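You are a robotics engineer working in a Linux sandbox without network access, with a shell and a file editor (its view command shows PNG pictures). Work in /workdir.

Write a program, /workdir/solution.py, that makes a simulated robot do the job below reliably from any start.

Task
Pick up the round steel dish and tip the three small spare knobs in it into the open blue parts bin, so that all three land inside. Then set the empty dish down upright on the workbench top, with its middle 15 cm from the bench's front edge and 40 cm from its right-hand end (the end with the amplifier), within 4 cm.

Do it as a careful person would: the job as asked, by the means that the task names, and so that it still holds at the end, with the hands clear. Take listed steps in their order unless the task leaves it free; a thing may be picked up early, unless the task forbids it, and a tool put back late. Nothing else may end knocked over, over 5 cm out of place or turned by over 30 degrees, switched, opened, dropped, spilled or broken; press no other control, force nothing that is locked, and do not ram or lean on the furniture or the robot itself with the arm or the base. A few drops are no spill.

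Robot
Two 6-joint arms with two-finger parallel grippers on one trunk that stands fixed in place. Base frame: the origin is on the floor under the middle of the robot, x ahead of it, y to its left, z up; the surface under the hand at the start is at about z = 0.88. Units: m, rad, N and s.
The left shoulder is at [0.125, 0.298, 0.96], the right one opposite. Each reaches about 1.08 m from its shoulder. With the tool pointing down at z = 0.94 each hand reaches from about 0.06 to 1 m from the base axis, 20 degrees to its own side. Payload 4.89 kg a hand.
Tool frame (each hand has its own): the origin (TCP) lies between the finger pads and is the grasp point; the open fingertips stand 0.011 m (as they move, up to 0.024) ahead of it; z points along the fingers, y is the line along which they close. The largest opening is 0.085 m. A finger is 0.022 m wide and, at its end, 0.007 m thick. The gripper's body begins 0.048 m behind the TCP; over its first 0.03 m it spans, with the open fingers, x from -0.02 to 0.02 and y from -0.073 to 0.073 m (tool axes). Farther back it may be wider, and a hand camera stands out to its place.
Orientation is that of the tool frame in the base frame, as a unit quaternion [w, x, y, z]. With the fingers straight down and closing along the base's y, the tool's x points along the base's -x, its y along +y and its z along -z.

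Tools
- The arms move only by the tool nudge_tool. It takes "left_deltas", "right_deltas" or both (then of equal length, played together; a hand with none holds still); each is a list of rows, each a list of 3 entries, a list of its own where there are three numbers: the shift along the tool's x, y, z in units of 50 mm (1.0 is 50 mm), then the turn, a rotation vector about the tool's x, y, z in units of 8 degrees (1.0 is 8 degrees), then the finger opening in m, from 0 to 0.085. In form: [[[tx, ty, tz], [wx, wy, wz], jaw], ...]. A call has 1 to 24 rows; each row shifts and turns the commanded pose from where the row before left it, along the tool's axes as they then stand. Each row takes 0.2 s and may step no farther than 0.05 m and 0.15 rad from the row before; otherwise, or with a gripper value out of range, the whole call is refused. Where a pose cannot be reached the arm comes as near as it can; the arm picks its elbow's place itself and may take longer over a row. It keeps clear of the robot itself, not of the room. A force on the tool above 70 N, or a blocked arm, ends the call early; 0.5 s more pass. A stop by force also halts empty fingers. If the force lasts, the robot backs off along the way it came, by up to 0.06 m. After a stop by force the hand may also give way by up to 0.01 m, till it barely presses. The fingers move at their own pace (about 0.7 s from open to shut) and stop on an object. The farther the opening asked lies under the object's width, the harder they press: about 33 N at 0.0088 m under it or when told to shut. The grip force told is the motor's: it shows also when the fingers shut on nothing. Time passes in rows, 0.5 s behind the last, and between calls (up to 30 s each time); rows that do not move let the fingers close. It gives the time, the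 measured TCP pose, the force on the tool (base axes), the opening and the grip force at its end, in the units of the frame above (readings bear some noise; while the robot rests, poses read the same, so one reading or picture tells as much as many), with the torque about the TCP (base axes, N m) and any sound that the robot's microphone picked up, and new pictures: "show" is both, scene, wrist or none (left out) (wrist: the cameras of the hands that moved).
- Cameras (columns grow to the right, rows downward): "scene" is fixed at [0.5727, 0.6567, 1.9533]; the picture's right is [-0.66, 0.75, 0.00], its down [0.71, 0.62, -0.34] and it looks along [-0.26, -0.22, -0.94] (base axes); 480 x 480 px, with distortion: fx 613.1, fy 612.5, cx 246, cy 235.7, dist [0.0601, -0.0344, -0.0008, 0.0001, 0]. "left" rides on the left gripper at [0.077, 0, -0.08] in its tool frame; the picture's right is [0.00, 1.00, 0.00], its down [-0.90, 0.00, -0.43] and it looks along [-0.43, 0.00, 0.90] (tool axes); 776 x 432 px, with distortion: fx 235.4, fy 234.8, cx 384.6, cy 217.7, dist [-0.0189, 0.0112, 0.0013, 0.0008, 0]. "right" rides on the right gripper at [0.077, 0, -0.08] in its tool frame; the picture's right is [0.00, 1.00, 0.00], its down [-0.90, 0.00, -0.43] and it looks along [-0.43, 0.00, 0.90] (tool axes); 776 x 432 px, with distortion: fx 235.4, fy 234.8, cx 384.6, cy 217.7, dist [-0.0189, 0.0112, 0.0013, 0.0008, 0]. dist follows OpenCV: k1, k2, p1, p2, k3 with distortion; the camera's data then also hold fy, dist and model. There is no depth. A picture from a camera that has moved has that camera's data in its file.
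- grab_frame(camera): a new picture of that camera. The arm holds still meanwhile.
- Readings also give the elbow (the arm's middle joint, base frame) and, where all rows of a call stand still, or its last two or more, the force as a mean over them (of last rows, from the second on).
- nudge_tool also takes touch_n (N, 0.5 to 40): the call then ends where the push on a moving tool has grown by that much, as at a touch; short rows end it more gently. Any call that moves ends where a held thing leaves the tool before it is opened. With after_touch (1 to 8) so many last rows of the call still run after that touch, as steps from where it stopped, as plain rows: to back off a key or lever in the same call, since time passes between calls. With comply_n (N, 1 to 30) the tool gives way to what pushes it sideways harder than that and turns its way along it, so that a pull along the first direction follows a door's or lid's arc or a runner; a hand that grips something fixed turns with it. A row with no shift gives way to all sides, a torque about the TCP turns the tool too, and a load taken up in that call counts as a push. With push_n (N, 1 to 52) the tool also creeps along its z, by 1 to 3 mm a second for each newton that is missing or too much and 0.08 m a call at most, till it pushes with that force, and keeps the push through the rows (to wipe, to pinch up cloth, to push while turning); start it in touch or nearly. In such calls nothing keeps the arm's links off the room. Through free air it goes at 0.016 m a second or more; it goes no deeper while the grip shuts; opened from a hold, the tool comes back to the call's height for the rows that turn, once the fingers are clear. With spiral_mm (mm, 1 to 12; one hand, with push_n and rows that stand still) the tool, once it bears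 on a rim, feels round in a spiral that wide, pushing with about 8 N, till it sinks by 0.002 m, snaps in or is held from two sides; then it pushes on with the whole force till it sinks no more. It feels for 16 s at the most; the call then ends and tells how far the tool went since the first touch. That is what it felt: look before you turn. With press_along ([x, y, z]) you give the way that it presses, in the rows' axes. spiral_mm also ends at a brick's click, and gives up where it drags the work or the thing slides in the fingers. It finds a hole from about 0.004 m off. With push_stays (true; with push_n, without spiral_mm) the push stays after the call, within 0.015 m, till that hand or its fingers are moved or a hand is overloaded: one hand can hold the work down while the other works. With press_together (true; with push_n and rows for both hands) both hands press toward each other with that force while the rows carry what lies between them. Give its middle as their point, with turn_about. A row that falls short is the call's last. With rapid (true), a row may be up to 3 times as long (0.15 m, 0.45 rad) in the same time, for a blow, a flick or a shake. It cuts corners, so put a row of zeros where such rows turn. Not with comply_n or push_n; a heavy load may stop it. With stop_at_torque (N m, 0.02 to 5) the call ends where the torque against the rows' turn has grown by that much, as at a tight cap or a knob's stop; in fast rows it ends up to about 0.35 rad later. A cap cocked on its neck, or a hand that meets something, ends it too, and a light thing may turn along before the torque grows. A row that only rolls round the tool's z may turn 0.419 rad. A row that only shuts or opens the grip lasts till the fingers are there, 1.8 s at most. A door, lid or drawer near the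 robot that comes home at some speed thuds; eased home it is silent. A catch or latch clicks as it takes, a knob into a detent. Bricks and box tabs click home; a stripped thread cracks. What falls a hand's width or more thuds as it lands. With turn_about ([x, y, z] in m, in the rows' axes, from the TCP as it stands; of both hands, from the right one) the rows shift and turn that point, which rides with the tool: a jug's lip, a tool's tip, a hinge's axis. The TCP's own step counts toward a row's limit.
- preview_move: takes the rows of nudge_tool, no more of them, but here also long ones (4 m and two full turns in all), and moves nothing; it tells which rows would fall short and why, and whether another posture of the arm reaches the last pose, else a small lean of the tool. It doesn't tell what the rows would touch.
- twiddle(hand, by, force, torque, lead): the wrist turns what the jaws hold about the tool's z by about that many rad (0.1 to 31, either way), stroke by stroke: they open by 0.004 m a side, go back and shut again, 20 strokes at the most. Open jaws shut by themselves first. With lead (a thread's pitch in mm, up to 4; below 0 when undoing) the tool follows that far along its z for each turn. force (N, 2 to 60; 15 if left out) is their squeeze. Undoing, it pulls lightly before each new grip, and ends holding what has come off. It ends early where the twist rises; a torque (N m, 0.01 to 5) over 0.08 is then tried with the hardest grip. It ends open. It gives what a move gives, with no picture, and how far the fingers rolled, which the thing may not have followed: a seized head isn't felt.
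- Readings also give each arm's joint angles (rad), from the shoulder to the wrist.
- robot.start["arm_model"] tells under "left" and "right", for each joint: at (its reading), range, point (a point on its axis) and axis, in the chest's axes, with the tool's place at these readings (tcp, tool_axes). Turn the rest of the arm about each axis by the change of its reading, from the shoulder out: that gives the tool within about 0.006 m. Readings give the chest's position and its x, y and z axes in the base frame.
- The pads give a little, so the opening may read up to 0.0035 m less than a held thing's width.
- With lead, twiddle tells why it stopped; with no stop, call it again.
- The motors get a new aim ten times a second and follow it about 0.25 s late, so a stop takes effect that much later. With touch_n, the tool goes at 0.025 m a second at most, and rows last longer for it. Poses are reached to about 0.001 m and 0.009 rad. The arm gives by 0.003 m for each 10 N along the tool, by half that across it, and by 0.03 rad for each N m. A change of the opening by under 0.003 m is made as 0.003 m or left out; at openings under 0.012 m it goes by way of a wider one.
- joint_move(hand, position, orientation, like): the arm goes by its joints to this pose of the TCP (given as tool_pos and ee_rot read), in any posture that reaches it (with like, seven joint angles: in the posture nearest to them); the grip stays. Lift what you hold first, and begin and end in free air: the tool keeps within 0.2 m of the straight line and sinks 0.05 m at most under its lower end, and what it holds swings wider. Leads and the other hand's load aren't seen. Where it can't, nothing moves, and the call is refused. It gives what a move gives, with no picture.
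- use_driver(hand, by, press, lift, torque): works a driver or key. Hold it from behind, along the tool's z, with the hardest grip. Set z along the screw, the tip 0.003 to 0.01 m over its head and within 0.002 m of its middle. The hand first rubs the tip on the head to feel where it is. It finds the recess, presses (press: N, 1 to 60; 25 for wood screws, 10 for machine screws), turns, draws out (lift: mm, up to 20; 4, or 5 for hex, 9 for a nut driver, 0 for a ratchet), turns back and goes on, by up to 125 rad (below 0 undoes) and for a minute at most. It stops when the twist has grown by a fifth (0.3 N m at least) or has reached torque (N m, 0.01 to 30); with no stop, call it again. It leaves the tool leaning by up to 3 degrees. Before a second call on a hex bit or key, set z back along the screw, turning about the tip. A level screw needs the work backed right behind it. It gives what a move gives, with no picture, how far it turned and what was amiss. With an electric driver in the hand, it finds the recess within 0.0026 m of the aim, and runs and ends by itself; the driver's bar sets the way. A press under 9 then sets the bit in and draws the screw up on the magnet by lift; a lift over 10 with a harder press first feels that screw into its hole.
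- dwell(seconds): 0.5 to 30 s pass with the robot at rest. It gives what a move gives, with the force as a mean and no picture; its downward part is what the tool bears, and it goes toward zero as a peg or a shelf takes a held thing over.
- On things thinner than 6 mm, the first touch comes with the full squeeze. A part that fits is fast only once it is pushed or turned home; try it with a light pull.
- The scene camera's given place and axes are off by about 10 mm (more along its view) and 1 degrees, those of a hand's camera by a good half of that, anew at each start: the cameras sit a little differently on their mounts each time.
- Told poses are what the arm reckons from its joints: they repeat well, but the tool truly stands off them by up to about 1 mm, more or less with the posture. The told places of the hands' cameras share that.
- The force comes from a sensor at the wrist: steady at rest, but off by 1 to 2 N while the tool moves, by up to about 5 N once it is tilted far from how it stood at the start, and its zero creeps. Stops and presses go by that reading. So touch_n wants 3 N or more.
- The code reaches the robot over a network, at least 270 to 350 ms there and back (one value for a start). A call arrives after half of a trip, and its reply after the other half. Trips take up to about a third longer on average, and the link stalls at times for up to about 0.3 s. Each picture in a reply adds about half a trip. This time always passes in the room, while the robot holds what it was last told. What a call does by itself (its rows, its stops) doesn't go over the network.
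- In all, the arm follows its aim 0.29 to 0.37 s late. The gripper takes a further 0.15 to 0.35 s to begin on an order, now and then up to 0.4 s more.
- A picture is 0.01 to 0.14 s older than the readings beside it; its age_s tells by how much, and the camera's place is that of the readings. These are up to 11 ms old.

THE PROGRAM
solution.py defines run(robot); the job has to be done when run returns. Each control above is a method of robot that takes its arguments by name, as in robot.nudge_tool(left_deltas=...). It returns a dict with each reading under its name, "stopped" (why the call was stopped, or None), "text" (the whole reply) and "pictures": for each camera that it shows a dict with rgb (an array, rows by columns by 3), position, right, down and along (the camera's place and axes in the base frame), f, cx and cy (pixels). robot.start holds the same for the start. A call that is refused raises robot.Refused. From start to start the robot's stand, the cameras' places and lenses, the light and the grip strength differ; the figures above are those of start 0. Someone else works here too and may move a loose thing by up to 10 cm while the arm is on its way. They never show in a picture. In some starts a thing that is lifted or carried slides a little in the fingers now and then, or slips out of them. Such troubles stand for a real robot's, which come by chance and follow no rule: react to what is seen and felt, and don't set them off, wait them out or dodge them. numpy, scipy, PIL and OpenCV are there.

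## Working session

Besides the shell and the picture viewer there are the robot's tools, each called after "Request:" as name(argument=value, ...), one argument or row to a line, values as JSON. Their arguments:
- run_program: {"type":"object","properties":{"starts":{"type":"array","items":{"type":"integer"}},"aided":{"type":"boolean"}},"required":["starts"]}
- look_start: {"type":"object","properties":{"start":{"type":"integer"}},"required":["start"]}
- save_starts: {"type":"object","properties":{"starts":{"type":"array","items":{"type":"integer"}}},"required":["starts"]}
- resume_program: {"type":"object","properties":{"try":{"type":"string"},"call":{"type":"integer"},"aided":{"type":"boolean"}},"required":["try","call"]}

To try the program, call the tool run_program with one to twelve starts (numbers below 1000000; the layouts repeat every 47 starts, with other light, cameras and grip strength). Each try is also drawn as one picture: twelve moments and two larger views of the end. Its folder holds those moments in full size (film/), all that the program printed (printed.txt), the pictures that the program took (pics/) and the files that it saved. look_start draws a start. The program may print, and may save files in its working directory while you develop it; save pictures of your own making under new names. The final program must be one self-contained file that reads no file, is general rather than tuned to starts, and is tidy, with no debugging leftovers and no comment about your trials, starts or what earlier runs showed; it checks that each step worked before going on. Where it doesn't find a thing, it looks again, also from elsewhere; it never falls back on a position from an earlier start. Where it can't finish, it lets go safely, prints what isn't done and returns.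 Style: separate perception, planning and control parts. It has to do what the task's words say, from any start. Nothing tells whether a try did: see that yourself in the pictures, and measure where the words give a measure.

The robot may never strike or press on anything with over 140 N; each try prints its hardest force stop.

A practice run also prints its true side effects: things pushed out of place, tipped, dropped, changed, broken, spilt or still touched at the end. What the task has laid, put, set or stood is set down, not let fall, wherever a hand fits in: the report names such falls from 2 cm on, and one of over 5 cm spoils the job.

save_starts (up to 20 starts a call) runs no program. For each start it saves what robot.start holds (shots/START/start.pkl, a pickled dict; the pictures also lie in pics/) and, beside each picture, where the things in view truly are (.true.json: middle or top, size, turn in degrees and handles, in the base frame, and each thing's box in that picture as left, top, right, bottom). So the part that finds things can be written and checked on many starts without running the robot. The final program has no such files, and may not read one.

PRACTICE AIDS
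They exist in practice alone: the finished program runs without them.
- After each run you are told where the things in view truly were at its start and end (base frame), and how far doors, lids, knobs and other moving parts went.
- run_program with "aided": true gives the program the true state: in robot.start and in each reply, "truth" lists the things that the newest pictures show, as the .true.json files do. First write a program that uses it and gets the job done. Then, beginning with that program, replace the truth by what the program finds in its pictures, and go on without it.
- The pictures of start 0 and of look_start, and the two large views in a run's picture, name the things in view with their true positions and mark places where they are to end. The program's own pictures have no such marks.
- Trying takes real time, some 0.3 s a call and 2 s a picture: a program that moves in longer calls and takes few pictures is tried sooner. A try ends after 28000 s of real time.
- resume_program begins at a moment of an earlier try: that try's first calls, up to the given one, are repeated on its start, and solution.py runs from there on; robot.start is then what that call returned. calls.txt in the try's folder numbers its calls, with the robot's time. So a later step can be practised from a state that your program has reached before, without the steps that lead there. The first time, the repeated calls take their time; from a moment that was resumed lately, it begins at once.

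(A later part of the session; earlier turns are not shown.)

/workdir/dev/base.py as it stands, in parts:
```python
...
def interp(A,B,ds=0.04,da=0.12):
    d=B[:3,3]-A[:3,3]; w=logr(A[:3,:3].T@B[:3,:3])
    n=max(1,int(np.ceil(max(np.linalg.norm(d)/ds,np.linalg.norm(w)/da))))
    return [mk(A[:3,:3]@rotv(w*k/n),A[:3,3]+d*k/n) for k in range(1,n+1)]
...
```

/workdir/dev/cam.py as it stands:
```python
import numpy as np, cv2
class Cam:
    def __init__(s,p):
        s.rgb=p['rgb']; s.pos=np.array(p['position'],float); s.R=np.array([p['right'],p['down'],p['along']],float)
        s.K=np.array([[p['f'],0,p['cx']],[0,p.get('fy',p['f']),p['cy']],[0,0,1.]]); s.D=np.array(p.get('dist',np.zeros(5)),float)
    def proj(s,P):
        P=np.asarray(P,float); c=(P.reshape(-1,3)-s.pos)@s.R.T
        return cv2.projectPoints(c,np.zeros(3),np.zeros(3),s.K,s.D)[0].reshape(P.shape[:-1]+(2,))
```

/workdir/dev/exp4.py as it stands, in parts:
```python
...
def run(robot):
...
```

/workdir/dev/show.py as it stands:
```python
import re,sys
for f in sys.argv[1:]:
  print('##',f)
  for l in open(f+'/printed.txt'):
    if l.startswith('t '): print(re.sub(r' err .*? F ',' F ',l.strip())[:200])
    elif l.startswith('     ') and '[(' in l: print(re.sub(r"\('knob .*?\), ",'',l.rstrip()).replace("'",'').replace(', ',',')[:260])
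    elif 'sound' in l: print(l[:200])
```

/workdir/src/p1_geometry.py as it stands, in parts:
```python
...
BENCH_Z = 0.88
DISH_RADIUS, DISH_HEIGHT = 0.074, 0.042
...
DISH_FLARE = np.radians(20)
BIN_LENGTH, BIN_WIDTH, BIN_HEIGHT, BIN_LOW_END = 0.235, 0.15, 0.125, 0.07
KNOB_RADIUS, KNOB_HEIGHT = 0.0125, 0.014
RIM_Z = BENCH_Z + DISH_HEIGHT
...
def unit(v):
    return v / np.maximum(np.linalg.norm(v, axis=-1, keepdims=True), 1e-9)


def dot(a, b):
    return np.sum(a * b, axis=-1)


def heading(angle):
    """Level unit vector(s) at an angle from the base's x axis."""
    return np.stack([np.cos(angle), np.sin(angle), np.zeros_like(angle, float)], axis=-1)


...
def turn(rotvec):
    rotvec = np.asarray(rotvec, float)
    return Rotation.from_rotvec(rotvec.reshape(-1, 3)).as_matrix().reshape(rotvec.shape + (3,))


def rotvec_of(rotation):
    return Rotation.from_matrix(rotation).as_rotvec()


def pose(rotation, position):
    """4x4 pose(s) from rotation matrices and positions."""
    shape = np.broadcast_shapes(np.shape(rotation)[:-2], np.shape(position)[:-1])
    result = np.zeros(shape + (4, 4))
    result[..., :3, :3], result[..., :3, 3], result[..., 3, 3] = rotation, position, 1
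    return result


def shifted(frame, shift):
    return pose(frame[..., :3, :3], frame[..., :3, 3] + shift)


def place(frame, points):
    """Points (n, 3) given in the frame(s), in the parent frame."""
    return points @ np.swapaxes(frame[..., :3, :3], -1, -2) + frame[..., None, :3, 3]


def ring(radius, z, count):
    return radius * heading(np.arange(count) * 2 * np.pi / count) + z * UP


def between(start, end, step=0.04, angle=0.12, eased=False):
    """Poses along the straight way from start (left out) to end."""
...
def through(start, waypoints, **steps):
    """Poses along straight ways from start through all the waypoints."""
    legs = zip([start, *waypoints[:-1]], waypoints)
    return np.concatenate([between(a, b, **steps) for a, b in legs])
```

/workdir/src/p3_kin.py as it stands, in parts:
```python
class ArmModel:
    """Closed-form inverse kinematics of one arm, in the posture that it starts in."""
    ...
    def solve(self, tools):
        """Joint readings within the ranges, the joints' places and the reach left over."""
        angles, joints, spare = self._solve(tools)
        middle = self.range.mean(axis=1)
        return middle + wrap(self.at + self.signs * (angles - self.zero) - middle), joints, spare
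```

```bash
cd /workdir; grep -v -E "^(left_|right_|chest|time_s)" runs/006_start3/printed.txt | head -14 | cut -c1-900; python3 dev/show.py runs/006_start8 | sed -n '8,24p'
```

```text
t 3.0 pos [ 0.3992 -0.42    1.2801] err [-0.0008  0.      0.0001] [0.23 0.   0.  ] F [-0.6, 0.1, 0.0] T [-0.01, -0.08, 0.01] open 0.0851 0.1 None
t 5.9 pos [ 0.6579 -0.4199  1.3778] err [-0.1921  0.0001 -0.0722] [-0.    0.11  0.  ] F [0.0, 0.2, 0.4] T [0.01, 0.0, 0.01] open 0.0851 0.1 None
right hand out of reach, approached as far as the arm can: row 8 (row 8: joint 3 at its end (1 is at the shoulder); short by 0.021 m and 0.0 rad)
right joints allow a turn about the tool's z of: [3.142, -2.793]
t 7.1 pos [ 0.6591 -0.4198  1.3767] err [-0.2909  0.0002 -0.1733] [0.   0.11 0.  ] F [0.0, 0.1, 0.3] T [-0.02, -0.02, 0.02] open 0.0851 0.0 None
t 8.8 pos [ 0.6008 -0.4209  1.2998] err [ 0.0008 -0.0009 -0.0002] [0.11 0.11 0.  ] F [0.1, -0.2, -0.1] T [0.01, 0.01, 0.03] open 0.0851 0.0 None
{'stopped': None, 'text': 'right hand would fall short: row 1, 2 (row 1: joint 3 at its end (1 is at the shoulder); short by 0.452 m and 0.0 rad; another posture of the arm reaches the last pose)', 'right hand would fall short': 'row 1, 2 (row 1: joint 3 at its end (1 is at the shoulder); short by 0.452 m and 0.0 rad; another posture of the arm reaches the last pose)', 'truth': [{'name': 'steel parts dish', 'centre': [0.44, 0.5, 0.901], 'size': [0.15, 0.146, 0.042], 'yaw': -90.0, 'tilt': 0, 'foot_top_z': [0.88, 0.922]}, {'name': 'knob bin', 'centre': [0.45, 0.75, 0.942], 'size': [0.15, 0.235, 0.125], 'yaw': 0.0, 'tilt': 0, 'foot_top_z': [0.88, 1.005], 'handles': [[0.45, 0.635, 0.945]]}, {'name': 'white spare knob', 'centre': [0.44, 0.525, 0.901], 'size': [0.025, 0.025, 0.014], 'yaw': -90.0, 'tilt': 0, 'foot_top_z':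 [0.894, 0.908]}, {'name': 'black spare knob', 'centre': [0.46, 0.48, 0.90
{'stopped': None, 'text': 'every row is in reach', 'every row is in reach': '', 'truth': [{'name': 'steel parts dish', 'centre': [0.44, 0.5, 0.901], 'size': [0.15, 0.146, 0.042], 'yaw': -90.0, 'tilt': 0, 'foot_top_z': [0.88, 0.922]}, {'name': 'knob bin', 'centre': [0.45, 0.75, 0.942], 'size': [0.15, 0.235, 0.125], 'yaw': 0.0, 'tilt': 0, 'foot_top_z': [0.88, 1.005], 'handles': [[0.45, 0.635, 0.945]]}, {'name': 'white spare knob', 'centre': [0.44, 0.525, 0.901], 'size': [0.025, 0.025, 0.014], 'yaw': -90.0, 'tilt': 0, 'foot_top_z': [0.894, 0.908]}, {'name': 'black spare knob', 'centre': [0.46, 0.48, 0.901], 'size': [0.025, 0.025, 0.014], 'yaw': -90.0, 'tilt': 0, 'foot_top_z': [0.894, 0.908]}, {'name': 'cream spare knob', 'centre': [0.42, 0.48, 0.901], 'size': [0.025, 0.025, 0.014], 'yaw': -90.0, 'tilt': 0, 'foot_top_z': [0.894, 0.908]}, {'name': 'workbench top', 'top': [0.735, 0.61, 0.88], 
t 11.8 pos [ 0.4    -0.4207  1.2801] err [ 0.     -0.0007  0.0001] [-0.    0.34  0.  ] F [-0.1, -0.1, 0.4] T [0.01, -0.03, 0.01] open 0.0851 0.0 None
t 15.5 pos [0.3468 0.5002 0.9767] err [-0.0009  0.0002  0.0002] [ 0.13 -0.31  0.14] F [0.7, 0.4, 1.1] T [-0.08, 0.16, -0.02] open 0.0297 0.0 None
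t 17.3 pos [0.3693 0.5002 0.9205] err [0.0011 0.0002 0.0004] [ 0.05  0.36 -0.31] F [0.9, 0.2, 0.6] T [-0.07, 0.15, 0.0] open 0.0297 0.1 None
t 18.9 pos [0.3689 0.5    0.9203] err [-0.0004 -0.0002 -0.0002] [-0.01  0.01  0.08] F [0.8, 0.5, 0.7] T [-0.08, 0.29, 0.02] open 0.0028 23.5 None
       [('steel', [0.44, 0.5, 0.901], 0, -90.0), ('knob ', [0.45, 0.75, 0.942], 0, 0.0), ('white', [0.44, 0.525, 0.901], 0, -90.0), ('black', [0.46, 0.48, 0.901], 0, -90.0), ('cream', [0.42, 0.48, 0.901], 0, -90.0), ('brown', [0.45, 0.72, 0.891], 0, -90.0), ('gold ', [0.45, 0.8, 0.891], 0, -90.0)]
t 22.0 pos [0.3678 0.5006 1.0676] err [-0.0004  0.0006 -0.0005] [ 0.22 -0.02  0.33] F [0.2, -0.1, -3.1] T [-0.02, 0.26, -0.01] open 0.0028 22.7 None
t 17.6 pos [0.3681 0.5006 0.92  ] F [0.8, -1.3, 1.2] T [0.11, 0.18, 0.06] open 0.0295 0.0 None
t 19.2 pos [0.3681 0.5007 0.9202] F [1.9, -0.6, 2.0] T [0.08, 0.21, 0.04] open 0.0027 22.9 None
       [(steel,[0.439,0.5,0.901],0,-90.0),(white,[0.439,0.525,0.901],0,-90.0),(black,[0.459,0.48,0.901],0,-90.0),(cream,[0.419,0.48,0.901],0,-90.0),(brown,[0.45,0.72,0.891],0,-90.0),(gold ,[0.45,0.8,0.891],0,-90.0)]
t 22.2 pos [0.3668 0.499  1.068 ] F [1.0, -0.9, -2.5] T [0.11, 0.4, 0.02] open 0.0027 22.4 None
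       [(steel,[0.437,0.499,1.048],1,-90.0),(white,[0.437,0.524,1.049],1,-90.0),(black,[0.458,0.479,1.048],1,-90.0),(cream,[0.417,0.479,1.048],1,-90.0),(brown,[0.45,0.72,0.891],0,-90.0),(gold ,[0.45,0.8,0.891],0,-90.0)]
t 24.9 pos [0.3788 0.6316 1.0681] F [1.0, -1.2, -2.3] T [0.15, 0.39, 0.07] open 0.0027 22.9 None
       [(steel,[0.45,0.631,1.049],0,-90.0),(white,[0.45,0.656,1.049],0,-90.0),(black,[0.47,0.611,1.049],0,-90.0),(cream,[0.43,0.611,1.049],0,-90.0),(brown,[0.45,0.72,0.891],0,-90.0),(gold ,[0.45,0.8,0.891],0,-90.0)]
t 28.4 pos [0.3782 0.6397 1.0872] F [0.2, -2.6, -3.4] T [0.26, 0.23, 0.11] open 0.0027 22.3 None
      30 [(steel,[0.449,0.63,1.071],30,-90.0),(white,[0.449,0.673,1.046],30,-91.0),(black,[0.472,0.668,1.049],30,-68.0),(cream,[0.425,0.667,1.049],30,-128.0),(brown,[0.45,0.72,0.891],0,-90.0),(gold ,[0.45,0.8,0.891],0,-90.0)]
t 31.5 pos [0.3785 0.6665 1.0955] F [0.6, -2.8, -3.3] T [0.16, 0.26, 0.09] open 0.0027 22.6 None
      60 [(steel,[0.45,0.65,1.086],60,-89.0),(white,[0.449,0.675,1.043],60,-92.0),(black,[0.472,0.673,1.048],60,-55.0),(cream,[0.425,0.672,1.049],60,-142.0),(brown,[0.45,0.72,0.891],0,-90.0),(gold ,[0.45,0.8,0.891],0,-90.0)]
t 34.4 pos [0.3782 0.6904 1.0921] F [0.9, -3.6, -3.3] T [0.08, 0.22, 0.08] open 0.0027 22.0 None
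      80 [(steel,[0.449,0.671,1.089],80,-87.0),(white,[0.434,0.787,0.891],0,-21.0),(black,[0.503,0.842,0.896],103,-168.0),(cream,[0.452,0.694,1.035],112,-3.0),(brown,[0.45,0.716,0.891],0,-90.0),(gold ,[0.452,0.804,0.891],0,-94.0)]
t 37.3 pos [0.3783 0.722  1.0918] F [0.5, -4.4, -2.5] T [-0.06, 0.21, 0.19] open 0.0027 22.4 None
      105 [(steel,[0.449,0.705,1.097],105,89.0),(white,[0.434,0.787,0.891],0,-21.0),(black,[0.503,0.842,0.895],99,-170.0),(cream,[0.455,0.754,0.891],0,-89.0),(brown,[0.45,0.716,0.891],0,-90.0),(gold ,[0.452,0.804,0.891],0,-94.0)]
t 44.0 pos [0.3786 0.6308 1.0682] F [0.7, -0.7, -2.4] T [0.07, 0.34, 0.05] open 0.0027 22.7 None
       [(steel,[0.449,0.63,1.049],0,-90.0),(white,[0.434,0.787,0.891],0,-21.0),(black,[0.503,0.842,0.895],99,-170.0),(cream,[0.455,0.754,0.891],0,-89.0),(brown,[0.45,0.716,0.891],0,-90.0),(gold ,[0.452,0.804,0.891],0,-94.0)]
```

```bash
cd /workdir; python3 - <<'E'
import sys; sys.path.insert(0,'dev')
from cam import *; import pickle
R='runs/003_start0/'
outs=[]
for f,box in ((R+'00_top',(460,140,776,320)),(R+'01_close',(480,0,776,300))):
    d=pickle.load(open(f+'.pkl','rb')); c=Cam(d['pictures']['left'])
    x0,y0,x1,y1=box; k=700/(y1-y0)
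    im=cv2.resize(c.rgb[y0:y1,x0:x1,::-1],None,fx=k,fy=k,interpolation=cv2.INTER_CUBIC)
    def line(a,b,col):
        P=np.linspace(a,b,20); P=np.c_[0.45-P[:,1],0.70+P[:,0],0.88+P[:,2]]
        cv2.polylines(im,[((c.proj(P)-[x0,y0]+.5)*k).astype(np.int32)],False,col,1)
    L,W,H,h=0.1175,0.075,0.125,0.07
    for z,col in ((0,(0,0,255)),(H,(0,255,0))):
        for s in (1,-1):
            line([-L,s*W,z],[L,s*W,z],col)
        line([L,-W,z],[L,W,z],col)
    line([-L,-W,0],[-L,W,0],(0,0,255)); line([-L,-W,h],[-L,W,h],(0,255,255))
    for s in (1,-1):
        for t in (1,-1): line([s*L,t*W,0],[s*L,t*W,H],(255,255,255))
    outs.append(im[:700])
cv2.imwrite('dev/a.png',np.hstack(outs))
E
```

```text
(no output)
```

View /workdir/dev/a.png

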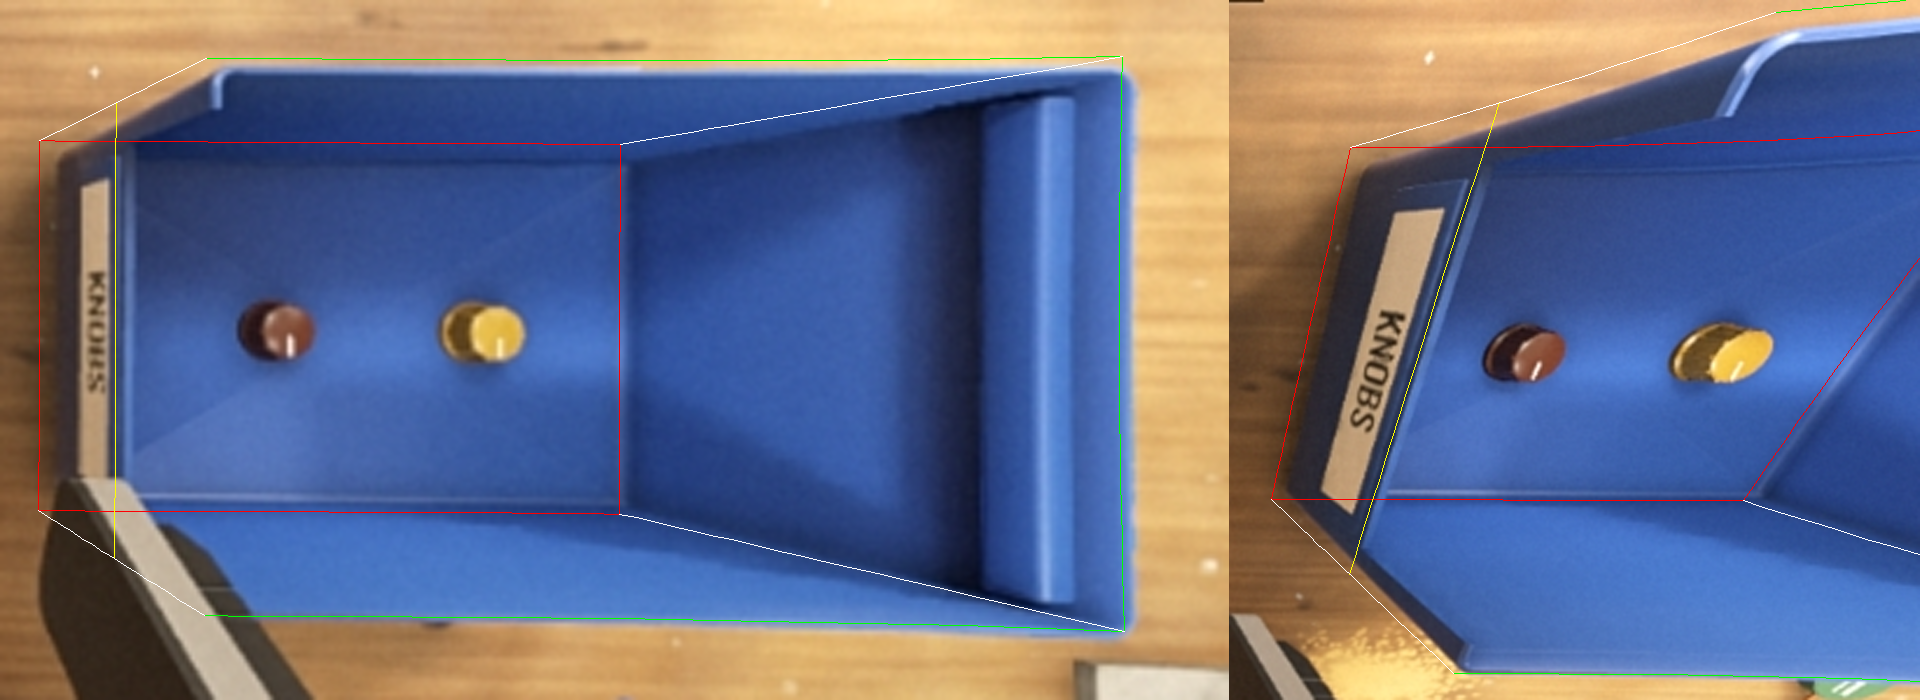

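```bash
cd /workdir; cat > src/p4_plan.py <<'E'


def pinch(side):
    """The tool's pose in the dish's frame (origin in the rim's middle, x toward the fingers)."""
    z = -np.cos(DISH_FLARE) * UP - np.sin(DISH_FLARE) * heading(0.0)
    x = np.array([0.0, side, 0.0])
    return pose(np.column_stack([x, np.cross(z, x), z]), PINCH_RADIUS * heading(0.0) + PINCH_DEPTH * z)


def level(position, yaw):
    return pose(turn(np.multiply.outer(yaw, UP)), position)


def backed_off(tool, distance):
    return shifted(tool, -distance * tool[..., :3, 2])


def at_height(frame, z):
    return shifted(frame, (z - frame[..., 2, 3])[..., None] * UP)


class Planner:
    """Chooses the poses of one arm: within its reach and joint ranges, and clear of the room."""

    HAND_BALLS = np.array([[0, 0, -0.19, 0.045], [0, 0, -0.14, 0.048], [0, 0.03, -0.09, 0.04],
                           [0, -0.03, -0.09, 0.04], [0, 0.03, -0.05, 0.025], [0, -0.03, -0.05, 0.025],
                           [0.077, 0, -0.10, 0.032]])
    DISH_SKIN = np.vstack([ring(DISH_RADIUS, 0, 36), ring(0.069, -0.015, 32), ring(0.064, -0.031, 28),
                           ring(0.045, -DISH_HEIGHT, 20), ring(0.02, -DISH_HEIGHT, 8)])
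    TILTS = np.radians([0, 13, 26, 39, 52, 64, 74, 84, 94, 104])
    LIP_ANGLES = np.radians([180, 150, -150, 120, -120, 90, -90])
    MARGIN = 0.016

    def __init__(self, model, bench):
        self.model, self.bench = model, bench

    def _arm_balls(self, tools, joints):
        """Middles and radii of balls that hold the forearm, the wrist and the hand."""
        elbow, end = joints["elbow"], joints["forearm_end"]
        links = [(0.6 * elbow + 0.4 * end, 0.055), (0.3 * elbow + 0.7 * end, 0.055), (end, 0.062),
                 (joints["knuckle"], 0.066), (joints["wrist"], 0.066)]
        middles = np.concatenate([np.stack([p for p, _ in links], axis=-2),
                                  place(tools, self.HAND_BALLS[:, :3])], axis=-2)
        return middles, np.r_[[r for _, r in links], self.HAND_BALLS[:, 3]]

    def _rise_over_bin(self, points, radii, parts_bin):
        """How far balls have to go up to clear the bin's walls by the margin."""
        x, y, z = np.moveaxis(place(np.linalg.inv(parts_bin.frame), points), -1, 0)
        past_sides, past_ends = np.abs(y) - BIN_WIDTH / 2, np.abs(x) - BIN_LENGTH / 2
        walls = [(past_ends, np.maximum(past_sides, -past_sides - 0.006), BIN_HEIGHT),
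                 (np.maximum(x - BIN_LENGTH / 2, BIN_LENGTH / 2 - 0.015 - x), past_sides, BIN_HEIGHT),
                 (np.abs(x + BIN_LENGTH / 2 - 0.003) - 0.003, past_sides, BIN_LOW_END),
                 (past_ends, past_sides, 2 * KNOB_RADIUS + 0.01)]
        reach, rise = radii + self.MARGIN, -np.inf
        for dx, dy, top in walls:
            gap = np.hypot(np.maximum(dx, 0), np.maximum(dy, 0))
            above = top + np.sqrt(np.maximum(reach ** 2 - gap ** 2, 0)) - z
            rise = np.maximum(rise, np.where(gap < reach, above, -np.inf))
        return rise.max(axis=-1)

    def _rise(self, tools, joints, parts_bin):
        """How far the arm has to go up to clear the bin, the bench and the clutter at its back."""
        middles, radii = self._arm_balls(tools, joints)
        depth = (middles - self.bench.corner) @ self.bench.inward + radii
        clutter = np.interp(depth, [-0.03, 0.0, 0.26, 0.30, 0.48, 0.56], [-0.06, 0.0, 0.0, 0.04, 0.12, 0.42])
        over_bench = (BENCH_Z + clutter + radii + self.MARGIN - middles[..., 2]).max(axis=-1)
        return np.maximum(over_bench, self._rise_over_bin(middles, radii, parts_bin))

    def _self_gap(self, tools, joints):
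        """Distance of the hand from the arm's own foot, upper arm and forearm."""
        hand = place(tools, self.HAND_BALLS[:, :3])
        side = self.model.offset * joints["normal"]
        base = np.broadcast_to(self.model.base, side.shape)
        gap = np.inf
        for a, b, radius in [(base - 0.2 * UP, base, 0.08), (base + side, joints["elbow"] + side, 0.07),
                             (joints["elbow"], joints["forearm_end"], 0.045)]:
            a, axis = a[..., None, :], (b - a)[..., None, :]
            s = np.clip(dot(hand - a, axis) / dot(axis, axis), 0, 1)[..., None]
            gap = np.minimum(gap, np.linalg.norm(hand - a - s * axis, axis=-1) - radius)
        return (gap - self.HAND_BALLS[:, 3]).min(axis=-1)

    def cost(self, paths, parts_bin):
        """Awkwardness of paths of tool poses (..., steps, 4, 4); infinite where one can't be run."""
        q, joints, spare = self.model.solve(paths)
        to_limit = np.minimum(q - self.model.range[:, 0], self.model.range[:, 1] - q)[..., [0, 1, 3, 4, 5]]
        from_axis = np.linalg.norm((joints["wrist"] - self.model.base)[..., :2], axis=-1)
        slacks = [(spare, 0.008, 0.05), (np.abs(np.sin(q[..., 4])), 0.3, 0.7),
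                  (to_limit.min(axis=-1), 0.06, 0.3), (from_axis, 0.2, 0.3),
                  (self.model.range[2, 1] - q[..., 2], 0.06, 0.3),
                  (self._self_gap(paths, joints), 0.015, 0.05),
                  (-self._rise(paths, joints, parts_bin), -0.002, 0.0)]
        total = np.where(np.abs(np.diff(q, axis=-2)).max(axis=(-2, -1), initial=0) < 1.0, 0.0, np.inf)
        for values, least, ample in slacks:
            lack = (ample - values.min(axis=-1)) / (ample - least)
            total = total + np.where(lack > 1, np.inf, np.maximum(lack, 0) ** 2)
        return total

    def route(self, start, end, parts_bin, lowest=None):
        """Waypoints of a way through free air from start to end, or None."""
        ways = []
        for height in (None, max(start[2, 3], end[2, 3], TRAVEL_Z)):
            if height is None and lowest is not None:
                height = max(start[2, 3], end[2, 3], lowest)
            first, last = (start, end) if height is None else (at_height(start, height), at_height(end, height))
            halfway = between(first, last, step=np.inf, angle=1e-2)
            halfway = halfway[len(halfway) // 2]
            long_way = pose(turn(np.pi * UP) @ halfway[:3, :3], halfway[:3, 3])
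            ways += [[first, last, end], [first, long_way, last, end]]
        for way in ways:
            if np.isfinite(self.cost(through(start, way, step=0.03, angle=0.2), parts_bin)):
                return way
        return None

    def _pour_spots(self, parts_bin):
        """Places and directions of the lip from which knobs land inside, clear of what lies there."""
        x, y, bearing = (g.ravel() for g in np.meshgrid(
            np.arange(-0.08, 0.081, 0.01), np.arange(-0.03, 0.031, 0.015), np.radians(np.arange(0, 360, 15))))
        spots = parts_bin.frame @ level(np.c_[x, y, 0 * x], bearing)
        landings = place(spots, np.array([[a, b, 0] for a in (0.004, 0.03) for b in (-0.027, 0, 0.027)]))
        inside = place(np.linalg.inv(parts_bin.frame), landings)
        room = np.minimum(BIN_LENGTH / 2 - 0.008 - np.abs(inside[..., 0] + 0.004),
                          BIN_WIDTH / 2 - 0.006 - np.abs(inside[..., 1])).min(axis=1)
        cost = np.maximum(0.032 - room, 0) * 60
        for thing in parts_bin.contents:
            apart = np.linalg.norm((landings - thing)[..., :2], axis=-1).min(axis=1)
            cost += np.maximum(0.04 - apart, 0) * 60
        keep = np.flatnonzero(room > 0.021)
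        best = [group[np.argsort(cost[group])[:12]]
                for group in (keep[bearing[keep] == b] for b in np.unique(bearing))]
        best = np.concatenate(best)
        return spots[best], cost[best]

    def pours(self, grip, parts_bin, count=40):
        """The best ways to tip the dish over the bin: (cost, tool poses from level to emptied)."""
        def settle(rise):
            return np.maximum.accumulate(rise[..., ::-1], axis=-1)[..., ::-1]

        spots, spot_cost = self._pour_spots(parts_bin)
        tipping = pose(turn(np.outer(self.TILTS, [0, 1, 0])), np.zeros(3))
        dishes = spots[:, None] @ tipping @ pose(np.eye(3), -DISH_RADIUS * heading(0.0))
        rise = self._rise_over_bin(place(dishes, self.DISH_SKIN), 0.0, parts_bin)
        rise[:, 0] = CARRY_Z - BENCH_Z
        rise = settle(rise)
        dishes = shifted(dishes, rise[..., None] * UP)
        tools = dishes[:, None] @ level(np.zeros(3), -self.LIP_ANGLES)[:, None] @ grip
        extra = settle(np.maximum(self._rise(tools, self.model.solve(tools)[1], parts_bin), 0))
        tools = shifted(tools, extra[..., None] * UP)
        drop = (rise[:, None] + extra)[..., self.TILTS > np.radians(70)].mean(axis=-1)
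        cost = (self.cost(tools, parts_bin) + spot_cost[:, None] + 20 * drop
                + 0.3 * np.abs(np.sin(self.LIP_ANGLES)) + np.where(drop > 0.19, np.inf, 0))
        found = []
        for spot, lip in zip(*np.unravel_index(np.argsort(cost, axis=None), cost.shape)):
            if len(found) == count or not np.isfinite(cost[spot, lip]):
                break
            if all(np.linalg.norm(tools[spot, lip, 0, :3, :3] - other[0, :3, :3]) > 0.1 for _, other in found):
                found.append((cost[spot, lip], tools[spot, lip]))
        return found
E
python3 - <<'E'
s=open('/workdir/src/p1_geometry.py').read()
s=s.replace("""
UP = np""","""
PINCH_RADIUS, PINCH_DEPTH = 0.0725, 0.002
CARRY_Z = BENCH_Z + BIN_HEIGHT + DISH_HEIGHT + 0.02
TRAVEL_Z = BENCH_Z + 0.24

UP = np""")
open('/workdir/src/p1_geometry.py','w').write(s)
E
cat > dev/t3.py <<'E'
import pickle,re,time,json
from types import SimpleNamespace as NS
for f in ('p1_geometry','p3_kin','p4_plan'): exec(open(f'src/{f}.py').read())
np.set_printoptions(precision=3,suppress=True,linewidth=200)
def world(s,dbin=(0,0)):
    T={}
    for c in ('scene','left','right'):
        for t in json.load(open(f'shots/{s}/pics/000_{c}.true.json'))['things']: T[t['name']]=t
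    w=T['workbench top']; u=-heading(np.radians(w['yaw'])); v=np.cross(u,UP)
    bench=NS(corner=np.array(w['top'])-0.72*u-0.435*v,along=u,inward=v)
    b=T['knob bin']; F=level(np.array([*b['centre'][:2],0.88])+dbin[0]*u+dbin[1]*v,np.radians(b['yaw']+90))
    return bench,NS(frame=F,contents=place(F,np.array([[-0.03,0,0],[0.05,0,0]]))),np.array([*T['steel parts dish']['centre'][:2],RIM_Z])
if __name__=='__main__':
  for s,db in ((0,(0,0)),(3,(0,0)),(4,(0,0)),(2,(0,0)),(1,(0,0)),(1,(0.1,0)),(1,(0.07,0.07)),(1,(0,0.1))):
    d=pickle.load(open(f'shots/{s}/start.pkl','rb')); bench,pb,dish=world(s,db)
    for h in ('left','right'):
      P=Planner(ArmModel(d,h),bench)
      for side in (1,-1):
        t=time.time(); G=pinch(side); r=P.pours(G,pb)
        print(s,db,h,side,len(r),'%.1fs'%(time.time()-t))
        for c,tools in r[:2]:
            D=np.linalg.inv(pb.frame)@tools@np.linalg.inv(G); n=D[-1,:3,2]; 
            lipdir=-unit(UP-n*n[2]); lip=D[-1,:3,3]+0.074*lipdir
            print('      cost %.2f'%c,'lip',lip,'psi %.0f'%np.degrees(np.arctan2(n[1],n[0])),'phi %.0f'%np.degrees(np.arctan2(lipdir@D[-1,:3,1],lipdir@D[-1,:3,0])),'spare',P.model.solve(tools)[2][[0,2,4,6,-1]])
E
python3 dev/t3.py
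```

```text
0 (0, 0) left 1 23 0.2s
      cost 3.36 lip [-0.08   0.     0.109] psi -15 phi 180 spare [0.443 0.36  0.268 0.2   0.121]
      cost 3.43 lip [-0.02   0.     0.051] psi -75 phi 180 spare [0.475 0.358 0.238 0.153 0.068]
0 (0, 0) left -1 23 0.2s
      cost 3.36 lip [-0.08   0.     0.109] psi 15 phi 180 spare [0.349 0.331 0.295 0.259 0.206]
      cost 3.36 lip [-0.08   0.     0.109] psi -15 phi 180 spare [0.443 0.36  0.268 0.2   0.121]
0 (0, 0) right 1 0 0.2s
0 (0, 0) right -1 0 0.2s
3 (0, 0) left 1 23 0.2s
      cost 3.36 lip [-0.08   0.     0.109] psi -15 phi 180 spare [0.446 0.35  0.247 0.173 0.087]
      cost 3.39 lip [-0.08  0.    0.11] psi 0 phi 180 spare [0.401 0.35  0.268 0.199 0.123]
3 (0, 0) left -1 23 0.2s
      cost 3.36 lip [-0.08   0.     0.109] psi 15 phi 180 spare [0.352 0.321 0.273 0.229 0.168]
      cost 3.36 lip [-0.08   0.     0.109] psi -15 phi 180 spare [0.446 0.35  0.247 0.173 0.087]
3 (0, 0) right 1 0 0.2s
3 (0, 0) right -1 0 0.2s
4 (0, 0) left 1 3 0.2s
      cost 4.79 lip [-0.05  -0.     0.162] psi 165 phi 90 spare [0.05  0.14  0.216 0.253 0.238]
      cost 4.84 lip [-0.05   0.     0.125] psi 150 phi 90 spare [0.021 0.125 0.216 0.263 0.256]
4 (0, 0) left -1 2 0.2s
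      cost 4.72 lip [0.03  0.    0.104] psi 60 phi -90 spare [0.069 0.136 0.2   0.223 0.148]
      cost 4.94 lip [-0.06  -0.     0.073] psi 60 phi -120 spare [0.022 0.096 0.18  0.242 0.228]
4 (0, 0) right 1 0 0.2s
4 (0, 0) right -1 0 0.2s
2 (0, 0) left 1 2 0.2s
      cost 4.74 lip [-0.06   0.015  0.16 ] psi 180 phi 90 spare [0.086 0.155 0.213 0.232 0.195]
      cost 5.23 lip [-0.05  -0.     0.162] psi 165 phi 90 spare [0.022 0.115 0.194 0.233 0.221]
2 (0, 0) left -1 2 0.2s
      cost 4.85 lip [ 0.03  -0.     0.104] psi 60 phi -90 spare [0.052 0.114 0.173 0.194 0.11 ]
      cost 5.46 lip [-0.06  -0.     0.073] psi 60 phi -120 spare [0.012 0.081 0.16  0.218 0.194]
2 (0, 0) right 1 0 0.2s
2 (0, 0) right -1 0 0.2s
1 (0, 0) left 1 1 0.2s
      cost 4.96 lip [-0.06   0.015  0.16 ] psi 180 phi 90 spare [0.05  0.116 0.169 0.185 0.144]
1 (0, 0) left -1 1 0.2s
      cost 5.38 lip [-0.06   0.     0.104] psi 60 phi -90 spare [0.021 0.094 0.164 0.195 0.14 ]
1 (0, 0) right 1 0 0.2s
1 (0, 0) right -1 0 0.2s
1 (0.1, 0) left 1 0 0.2s
1 (0.1, 0) left -1 0 0.2s
1 (0.1, 0) right 1 0 0.2s
1 (0.1, 0) right -1 0 0.2s
1 (0.07, 0.07) left 1 0 0.2s
1 (0.07, 0.07) left -1 0 0.2s
1 (0.07, 0.07) right 1 0 0.2s
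1 (0.07, 0.07) right -1 0 0.2s
1 (0, 0.1) left 1 0 0.2s
1 (0, 0.1) left -1 0 0.2s
1 (0, 0.1) right 1 0 0.2s
1 (0, 0.1) right -1 0 0.2s
```

```bash
cd /workdir; python3 - <<'E'
s=open('src/p4_plan.py').read()
i=s.index("    def route(self")
s=s[:i]+'''    def _carried_clear(self, path, grip, parts_bin):
        """Whether the held dish stays clear of the bin and over the bench's clutter."""
        skin = place(path @ np.linalg.inv(grip), self.DISH_SKIN)
        return self._rise_over_bin(skin, 0.0, parts_bin).max() < 0.004

    def route(self, start, end, parts_bin, grip=None):
        """Waypoints of a way through free air from start to end, or None."""
        high = max(start[2, 3], end[2, 3], TRAVEL_Z if grip is None else CARRY_Z)
        ways = []
        for first, last in [(start, end), (at_height(start, high), end),
                            (at_height(start, high), at_height(end, high))]:
            spin = rotvec_of(first[:3, :3].T @ last[:3, :3])
            halfway = pose(first[:3, :3] @ turn(spin / 2), (first[:3, 3] + last[:3, 3]) / 2)
            long_way = pose(turn(np.pi * UP) @ halfway[:3, :3], halfway[:3, 3])
            ways.append([first, last, end])
            ways.append([first, long_way, last, end])
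        for way in ways[0::2] + ways[1::2]:
            path = through(start, way, step=0.02, angle=0.15)
            if (np.isfinite(self.cost(path, parts_bin, lenient=True))
                    and (grip is None or self._carried_clear(path, grip, parts_bin))):
                return [b for a, b in zip([start, *way], way) if not np.allclose(a, b)] or [end]
        return None

    def _pour_spots(self, parts_bin):
        """Places and directions of the lip from which knobs land inside, clear of what lies there."""
        x, y, bearing = (g.ravel() for g in np.meshgrid(
            np.arange(-0.08, 0.081, 0.01), np.arange(-0.03, 0.031, 0.015), np.radians(np.arange(0, 360, 15))))
        spots = parts_bin.frame @ level(np.c_[x, y, 0 * x], bearing)
        landings = place(spots, np.array([[a, b, 0] for a in (0.004, 0.03) for b in (-0.027, 0, 0.027)]))
        inside = place(np.linalg.inv(parts_bin.frame), landings)
        room = np.minimum(BIN_LENGTH / 2 - 0.008 - np.abs(inside[..., 0] + 0.004),
                          BIN_WIDTH / 2 - 0.006 - np.abs(inside[..., 1])).min(axis=1)
        cost = np.maximum(0.032 - room, 0) * 60
        for thing in parts_bin.contents:
            apart = np.linalg.norm((landings - thing)[..., :2], axis=-1).min(axis=1)
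            cost += np.maximum(0.04 - apart, 0) * 60
        keep = np.flatnonzero(room > 0.021)
        best = np.concatenate([group[np.argsort(cost[group])[:12]]
                               for group in (keep[bearing[keep] == b] for b in np.unique(bearing))])
        return spots[best], cost[best]

    def pours(self, grip, parts_bin, count=30):
        """The best ways to tip the dish over the bin: (cost, tool poses from level to emptied)."""
        def smoothed(rise):
            for _ in range(3):
                rise[..., 1:-1] = np.maximum(rise[..., 1:-1], (rise[..., :-2] + rise[..., 2:]) / 2 - 0.004)
            return rise

        spots, spot_cost = self._pour_spots(parts_bin)
        tipping = pose(turn(np.outer(self.TILTS, [0, 1, 0])), np.zeros(3))
        dishes = spots[:, None] @ tipping @ pose(np.eye(3), -DISH_RADIUS * heading(0.0))
        # Where reach is short, the tilt begins on the way, nearer to the arm along the bench.
        nearer = self.bench.along * np.sign((self.model.base - parts_bin.frame[:3, 3]) @ self.bench.along)
        lead = np.outer(self.LEADS, np.interp(self.TILTS, [0, np.radians(58)], [1, 0]))
        dishes = shifted(dishes[:, None], lead[..., None] * nearer)
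        rise = self._rise_over_bin(place(dishes, self.DISH_SKIN), 0.0, parts_bin)
        rise = np.maximum(rise, np.interp(self.TILTS, [0, np.radians(60)], [CARRY_Z - BENCH_Z, 0.05]))
        rise = smoothed(rise)[:, :, None]
        dishes = shifted(dishes[:, :, None], rise[..., None] * UP)
        tools = dishes @ level(np.zeros(3), -self.LIP_ANGLES)[:, None] @ grip
        extra = smoothed(np.maximum(self._rise(tools, self.model.solve(tools)[1], parts_bin), 0))
        tools = shifted(tools, extra[..., None] * UP)
        drop = (rise + extra)[..., (self.TILTS > np.radians(70)) & (self.TILTS < np.radians(98))].mean(axis=-1)
        off_bench = (dishes[..., :3, 3] - self.bench.corner) @ self.bench.inward < 0.05
        cost = (self.cost(tools, parts_bin) + spot_cost[:, None, None] + 5 * self.LEADS[:, None] + 20 * drop
                + 0.3 * np.abs(np.sin(self.LIP_ANGLES)) + 3.0 * off_bench.any(axis=-1)
                + np.where(drop > 0.19, np.inf, 0)).ravel()
        tools = tools.reshape(len(cost), -1, 4, 4)
        found = []
        for i in np.argsort(cost)[:np.isfinite(cost).sum()]:
            if all(np.linalg.norm(tools[i, [0, -1], :3, :3] - t[[0, -1], :3, :3]) > 0.1 for _, t in found):
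                found.append((cost[i], tools[i]))
                if len(found) == count:
                    break
        return found

    def pinches(self, dish, knobs, parts_bin):
        """The ways to take the dish by its wall, best first: (cost, side, tool pose)."""
        frames = level(dish, np.radians(np.arange(0, 360, 10)))
        crowding = np.zeros(len(frames))
        for knob in knobs:
            radial, aside, _ = place(np.linalg.inv(frames), knob[None])[:, 0].T
            gap = np.hypot(np.maximum(0.042 - radial, 0), np.maximum(np.abs(aside) - 0.011, 0)) - KNOB_RADIUS
            crowding += np.where(gap < -0.003, 5.0, np.maximum(0.008 - gap, 0) * 60)
        found = []
        for side in (1, -1):
            tools = frames @ pinch(side)
            paths = np.stack([backed_off(tools, STANDOFF), backed_off(tools, STANDOFF / 2), tools,
                              shifted(tools, 0.07 * UP), at_height(tools, np.array(CARRY_Z))], axis=1)
            costs = self.cost(paths, parts_bin) + crowding
            found += [(cost, side, tool) for cost, tool in zip(costs, tools) if np.isfinite(cost)]
        return sorted(found, key=lambda option: option[0])

    def pour_from(self, start, grip, parts_bin, pours):
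        """Ways from a pose with the dish held through a pour, best first: (cost, approach, pour)."""
        ranked = sorted((cost + self.TURN_COST * angle_between(start, tools[0]), i)
                        for i, (cost, tools) in enumerate(pours))
        for cost, i in ranked:
            approach = self.route(start, pours[i][1][0], parts_bin, grip)
            if approach is not None:
                yield cost + 2.0 * (len(approach) > 2), approach, pours[i][1]

    def placings(self, start, grip, spot, parts_bin):
        """Ways to stand the held dish on a spot, best first: (approach, tool pose when it stands)."""
        tools = level(np.array([*spot[:2], RIM_Z]), np.radians(np.arange(0, 360, 10))) @ grip
        paths = np.stack([shifted(tools, HOVER * UP), tools, backed_off(tools, STANDOFF)], axis=1)
        costs = self.cost(paths, parts_bin) + [self.TURN_COST * angle_between(start, t) for t in tools]
        for i in np.argsort(costs)[:np.isfinite(costs).sum()]:
            approach = self.route(start, paths[i, 0], parts_bin, grip)
            if approach is not None:
                yield approach, tools[i]
'''
s=s.replace("    MARGIN = 0.016\n","    LEADS = np.array([0.0, 0.05, 0.10, 0.16, 0.22])\n    MARGIN = 0.016\n    TURN_COST = 0.5\n")
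s=s.replace("[0, 13, 26, 39, 52, 64, 74, 84, 94, 104]","[0, 12, 24, 36, 48, 58, 67, 76, 85, 94, 103]")
s=s.replace("def cost(self, paths, parts_bin):","def cost(self, paths, parts_bin, lenient=False):")
s=s.replace("-0.002, 0.0)]","-0.008 if lenient else -0.002, 0.0)]").replace("(spare, 0.008, 0.05)","(spare, 0.003 if lenient else 0.008, 0.05)")
open('src/p4_plan.py','w').write(s)
s=open('src/p1_geometry.py').read()
s=s.replace("TRAVEL_Z = BENCH_Z + 0.24\n","TRAVEL_Z = BENCH_Z + 0.24\nSTANDOFF, HOVER = 0.09, 0.03\n")
s=s.replace("def pose(rotation","def angle_between(a, b):\n    return np.linalg.norm(rotvec_of(a[:3, :3].T @ b[:3, :3]))\n\n\ndef pose(rotation")
open('src/p1_geometry.py','w').write(s)
E
python3 dev/t3.py | grep -v "right .* 0 "
```

```text
0 (0, 0) left 1 30 1.2s
      cost 3.32 lip [-0.08   0.     0.109] psi -15 phi 180 spare [0.443 0.367 0.281 0.22  0.123]
      cost 3.47 lip [-0.08   0.     0.109] psi 15 phi -150 spare [0.418 0.4   0.362 0.328 0.266]
0 (0, 0) left -1 30 1.1s
      cost 3.32 lip [-0.08   0.     0.109] psi 15 phi 180 spare [0.349 0.333 0.301 0.27  0.207]
      cost 3.32 lip [-0.08   0.     0.109] psi -15 phi 180 spare [0.443 0.367 0.281 0.22  0.123]
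3 (0, 0) left 1 30 1.1s
      cost 3.32 lip [-0.08   0.     0.109] psi -15 phi 180 spare [0.446 0.358 0.262 0.195 0.09 ]
      cost 3.38 lip [-0.08   0.     0.109] psi 0 phi 180 spare [0.401 0.353 0.281 0.221 0.125]
3 (0, 0) left -1 30 1.0s
      cost 3.32 lip [-0.08   0.     0.109] psi 15 phi 180 spare [0.352 0.324 0.28  0.243 0.17 ]
      cost 3.32 lip [-0.08   0.     0.109] psi -15 phi 180 spare [0.446 0.358 0.262 0.195 0.09 ]
4 (0, 0) left 1 9 0.9s
      cost 3.91 lip [-0.05   0.     0.158] psi 165 phi 90 spare [0.074 0.156 0.224 0.258 0.24 ]
      cost 4.16 lip [-0.05   0.     0.119] psi 150 phi 90 spare [0.03  0.126 0.211 0.257 0.257]
4 (0, 0) left -1 8 0.9s
      cost 4.26 lip [-0.06   0.015  0.123] psi 90 phi -90 spare [0.023 0.125 0.219 0.272 0.271]
      cost 4.45 lip [-0.06   0.     0.103] psi 60 phi -90 spare [0.095 0.165 0.233 0.269 0.214]
4 (0, 0) right 1 9 1.0s
      cost 4.72 lip [-0.06   0.015  0.158] psi 180 phi 90 spare [0.056 0.078 0.08  0.092 0.1  ]
      cost 4.94 lip [-0.05   0.     0.162] psi -165 phi 90 spare [0.033 0.071 0.094 0.114 0.118]
4 (0, 0) right -1 7 0.9s
      cost 5.12 lip [-0.05   0.     0.158] psi 120 phi -90 spare [0.044 0.084 0.11  0.124 0.103]
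      cost 5.38 lip [-0.05  -0.     0.182] psi 135 phi -90 spare [0.05  0.089 0.11  0.125 0.122]
2 (0, 0) left 1 7 0.9s
      cost 3.92 lip [-0.05   0.     0.158] psi 165 phi 90 spare [0.045 0.13  0.201 0.236 0.223]
      cost 4.07 lip [-0.06   0.015  0.157] psi 180 phi 90 spare [0.103 0.166 0.218 0.239 0.197]
2 (0, 0) left -1 6 0.9s
      cost 4.50 lip [-0.06   0.015  0.121] psi 90 phi -90 spare [0.023 0.12  0.206 0.254 0.25 ]
      cost 4.56 lip [-0.06  -0.     0.103] psi 60 phi -90 spare [0.083 0.148 0.212 0.245 0.18 ]
2 (0, 0) right 1 6 0.9s
      cost 5.10 lip [-0.05   0.     0.162] psi -165 phi 90 spare [0.043 0.057 0.056 0.065 0.068]
      cost 5.63 lip [-0.06   0.015  0.158] psi 180 phi 90 spare [0.01  0.031 0.032 0.043 0.05 ]
2 (0, 0) right -1 4 0.9s
      cost 5.40 lip [-0.05   0.     0.158] psi 120 phi -90 spare [0.053 0.073 0.073 0.075 0.053]
      cost 5.69 lip [-0.05  -0.     0.182] psi 135 phi -90 spare [0.059 0.078 0.072 0.076 0.073]
1 (0, 0) left 1 5 0.8s
      cost 4.26 lip [-0.05   0.     0.158] psi 165 phi 90 spare [0.036 0.105 0.161 0.19  0.174]
      cost 4.30 lip [-0.06   0.015  0.156] psi 180 phi 90 spare [0.066 0.126 0.174 0.192 0.146]
1 (0, 0) left -1 3 0.9s
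      cost 4.52 lip [-0.06   0.     0.103] psi 60 phi -90 spare [0.038 0.104 0.167 0.199 0.142]
      cost 6.24 lip [-0.06   0.015  0.123] psi 180 phi 150 spare [0.01  0.027 0.057 0.094 0.113]
1 (0, 0) right 1 6 0.9s
      cost 5.12 lip [-0.05   0.     0.162] psi -165 phi 90 spare [0.042 0.054 0.051 0.059 0.061]
      cost 5.67 lip [-0.06   0.015  0.158] psi 180 phi 90 spare [0.009 0.029 0.03  0.041 0.048]
1 (0, 0) right -1 2 1.0s
      cost 5.57 lip [-0.05   0.     0.158] psi 120 phi -90 spare [0.033 0.058 0.062 0.067 0.049]
      cost 5.75 lip [-0.05   0.     0.181] psi 135 phi -90 spare [0.038 0.061 0.059 0.064 0.063]
1 (0.1, 0) left 1 4 0.9s
      cost 4.05 lip [-0.06   0.015  0.157] psi 180 phi 90 spare [0.037 0.089 0.132 0.15  0.116]
      cost 4.75 lip [-0.05   0.     0.158] psi 165 phi 90 spare [0.042 0.087 0.121 0.142 0.132]
1 (0.1, 0) left -1 2 0.9s
      cost 5.23 lip [-0.06   0.     0.103] psi 60 phi -90 spare [0.038 0.089 0.129 0.146 0.072]
      cost 6.83 lip [-0.04   0.     0.177] psi 75 phi -90 spare [0.015 0.085 0.124 0.14  0.111]
1 (0.07, 0.07) left 1 2 1.0s
      cost 4.80 lip [-0.06   0.015  0.157] psi 180 phi 90 spare [0.028 0.063 0.09  0.101 0.058]
      cost 5.26 lip [-0.05   0.     0.158] psi 165 phi 90 spare [0.029 0.061 0.082 0.096 0.081]
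1 (0.07, 0.07) left -1 0 0.9s
1 (0, 0.1) left 1 2 1.0s
      cost 5.23 lip [-0.05   0.     0.158] psi 165 phi 90 spare [0.03  0.062 0.085 0.099 0.077]
      cost 6.14 lip [0.02  0.015 0.162] psi 180 phi 90 spare [0.028 0.049 0.064 0.069 0.026]
1 (0, 0.1) left -1 0 1.0s
1 (0, 0.1) right 1 2 1.0s
      cost 6.05 lip [-0.05  -0.     0.218] psi -165 phi 90 spare [0.032 0.04  0.035 0.04  0.034]
      cost 6.78 lip [-0.05   0.     0.248] psi -150 phi 90 spare [0.02  0.034 0.041 0.046 0.015]
1 (0, 0.1) right -1 1 1.2s
      cost 6.43 lip [-0.05   0.     0.201] psi 120 phi -90 spare [0.035 0.053 0.043 0.042 0.031]
```

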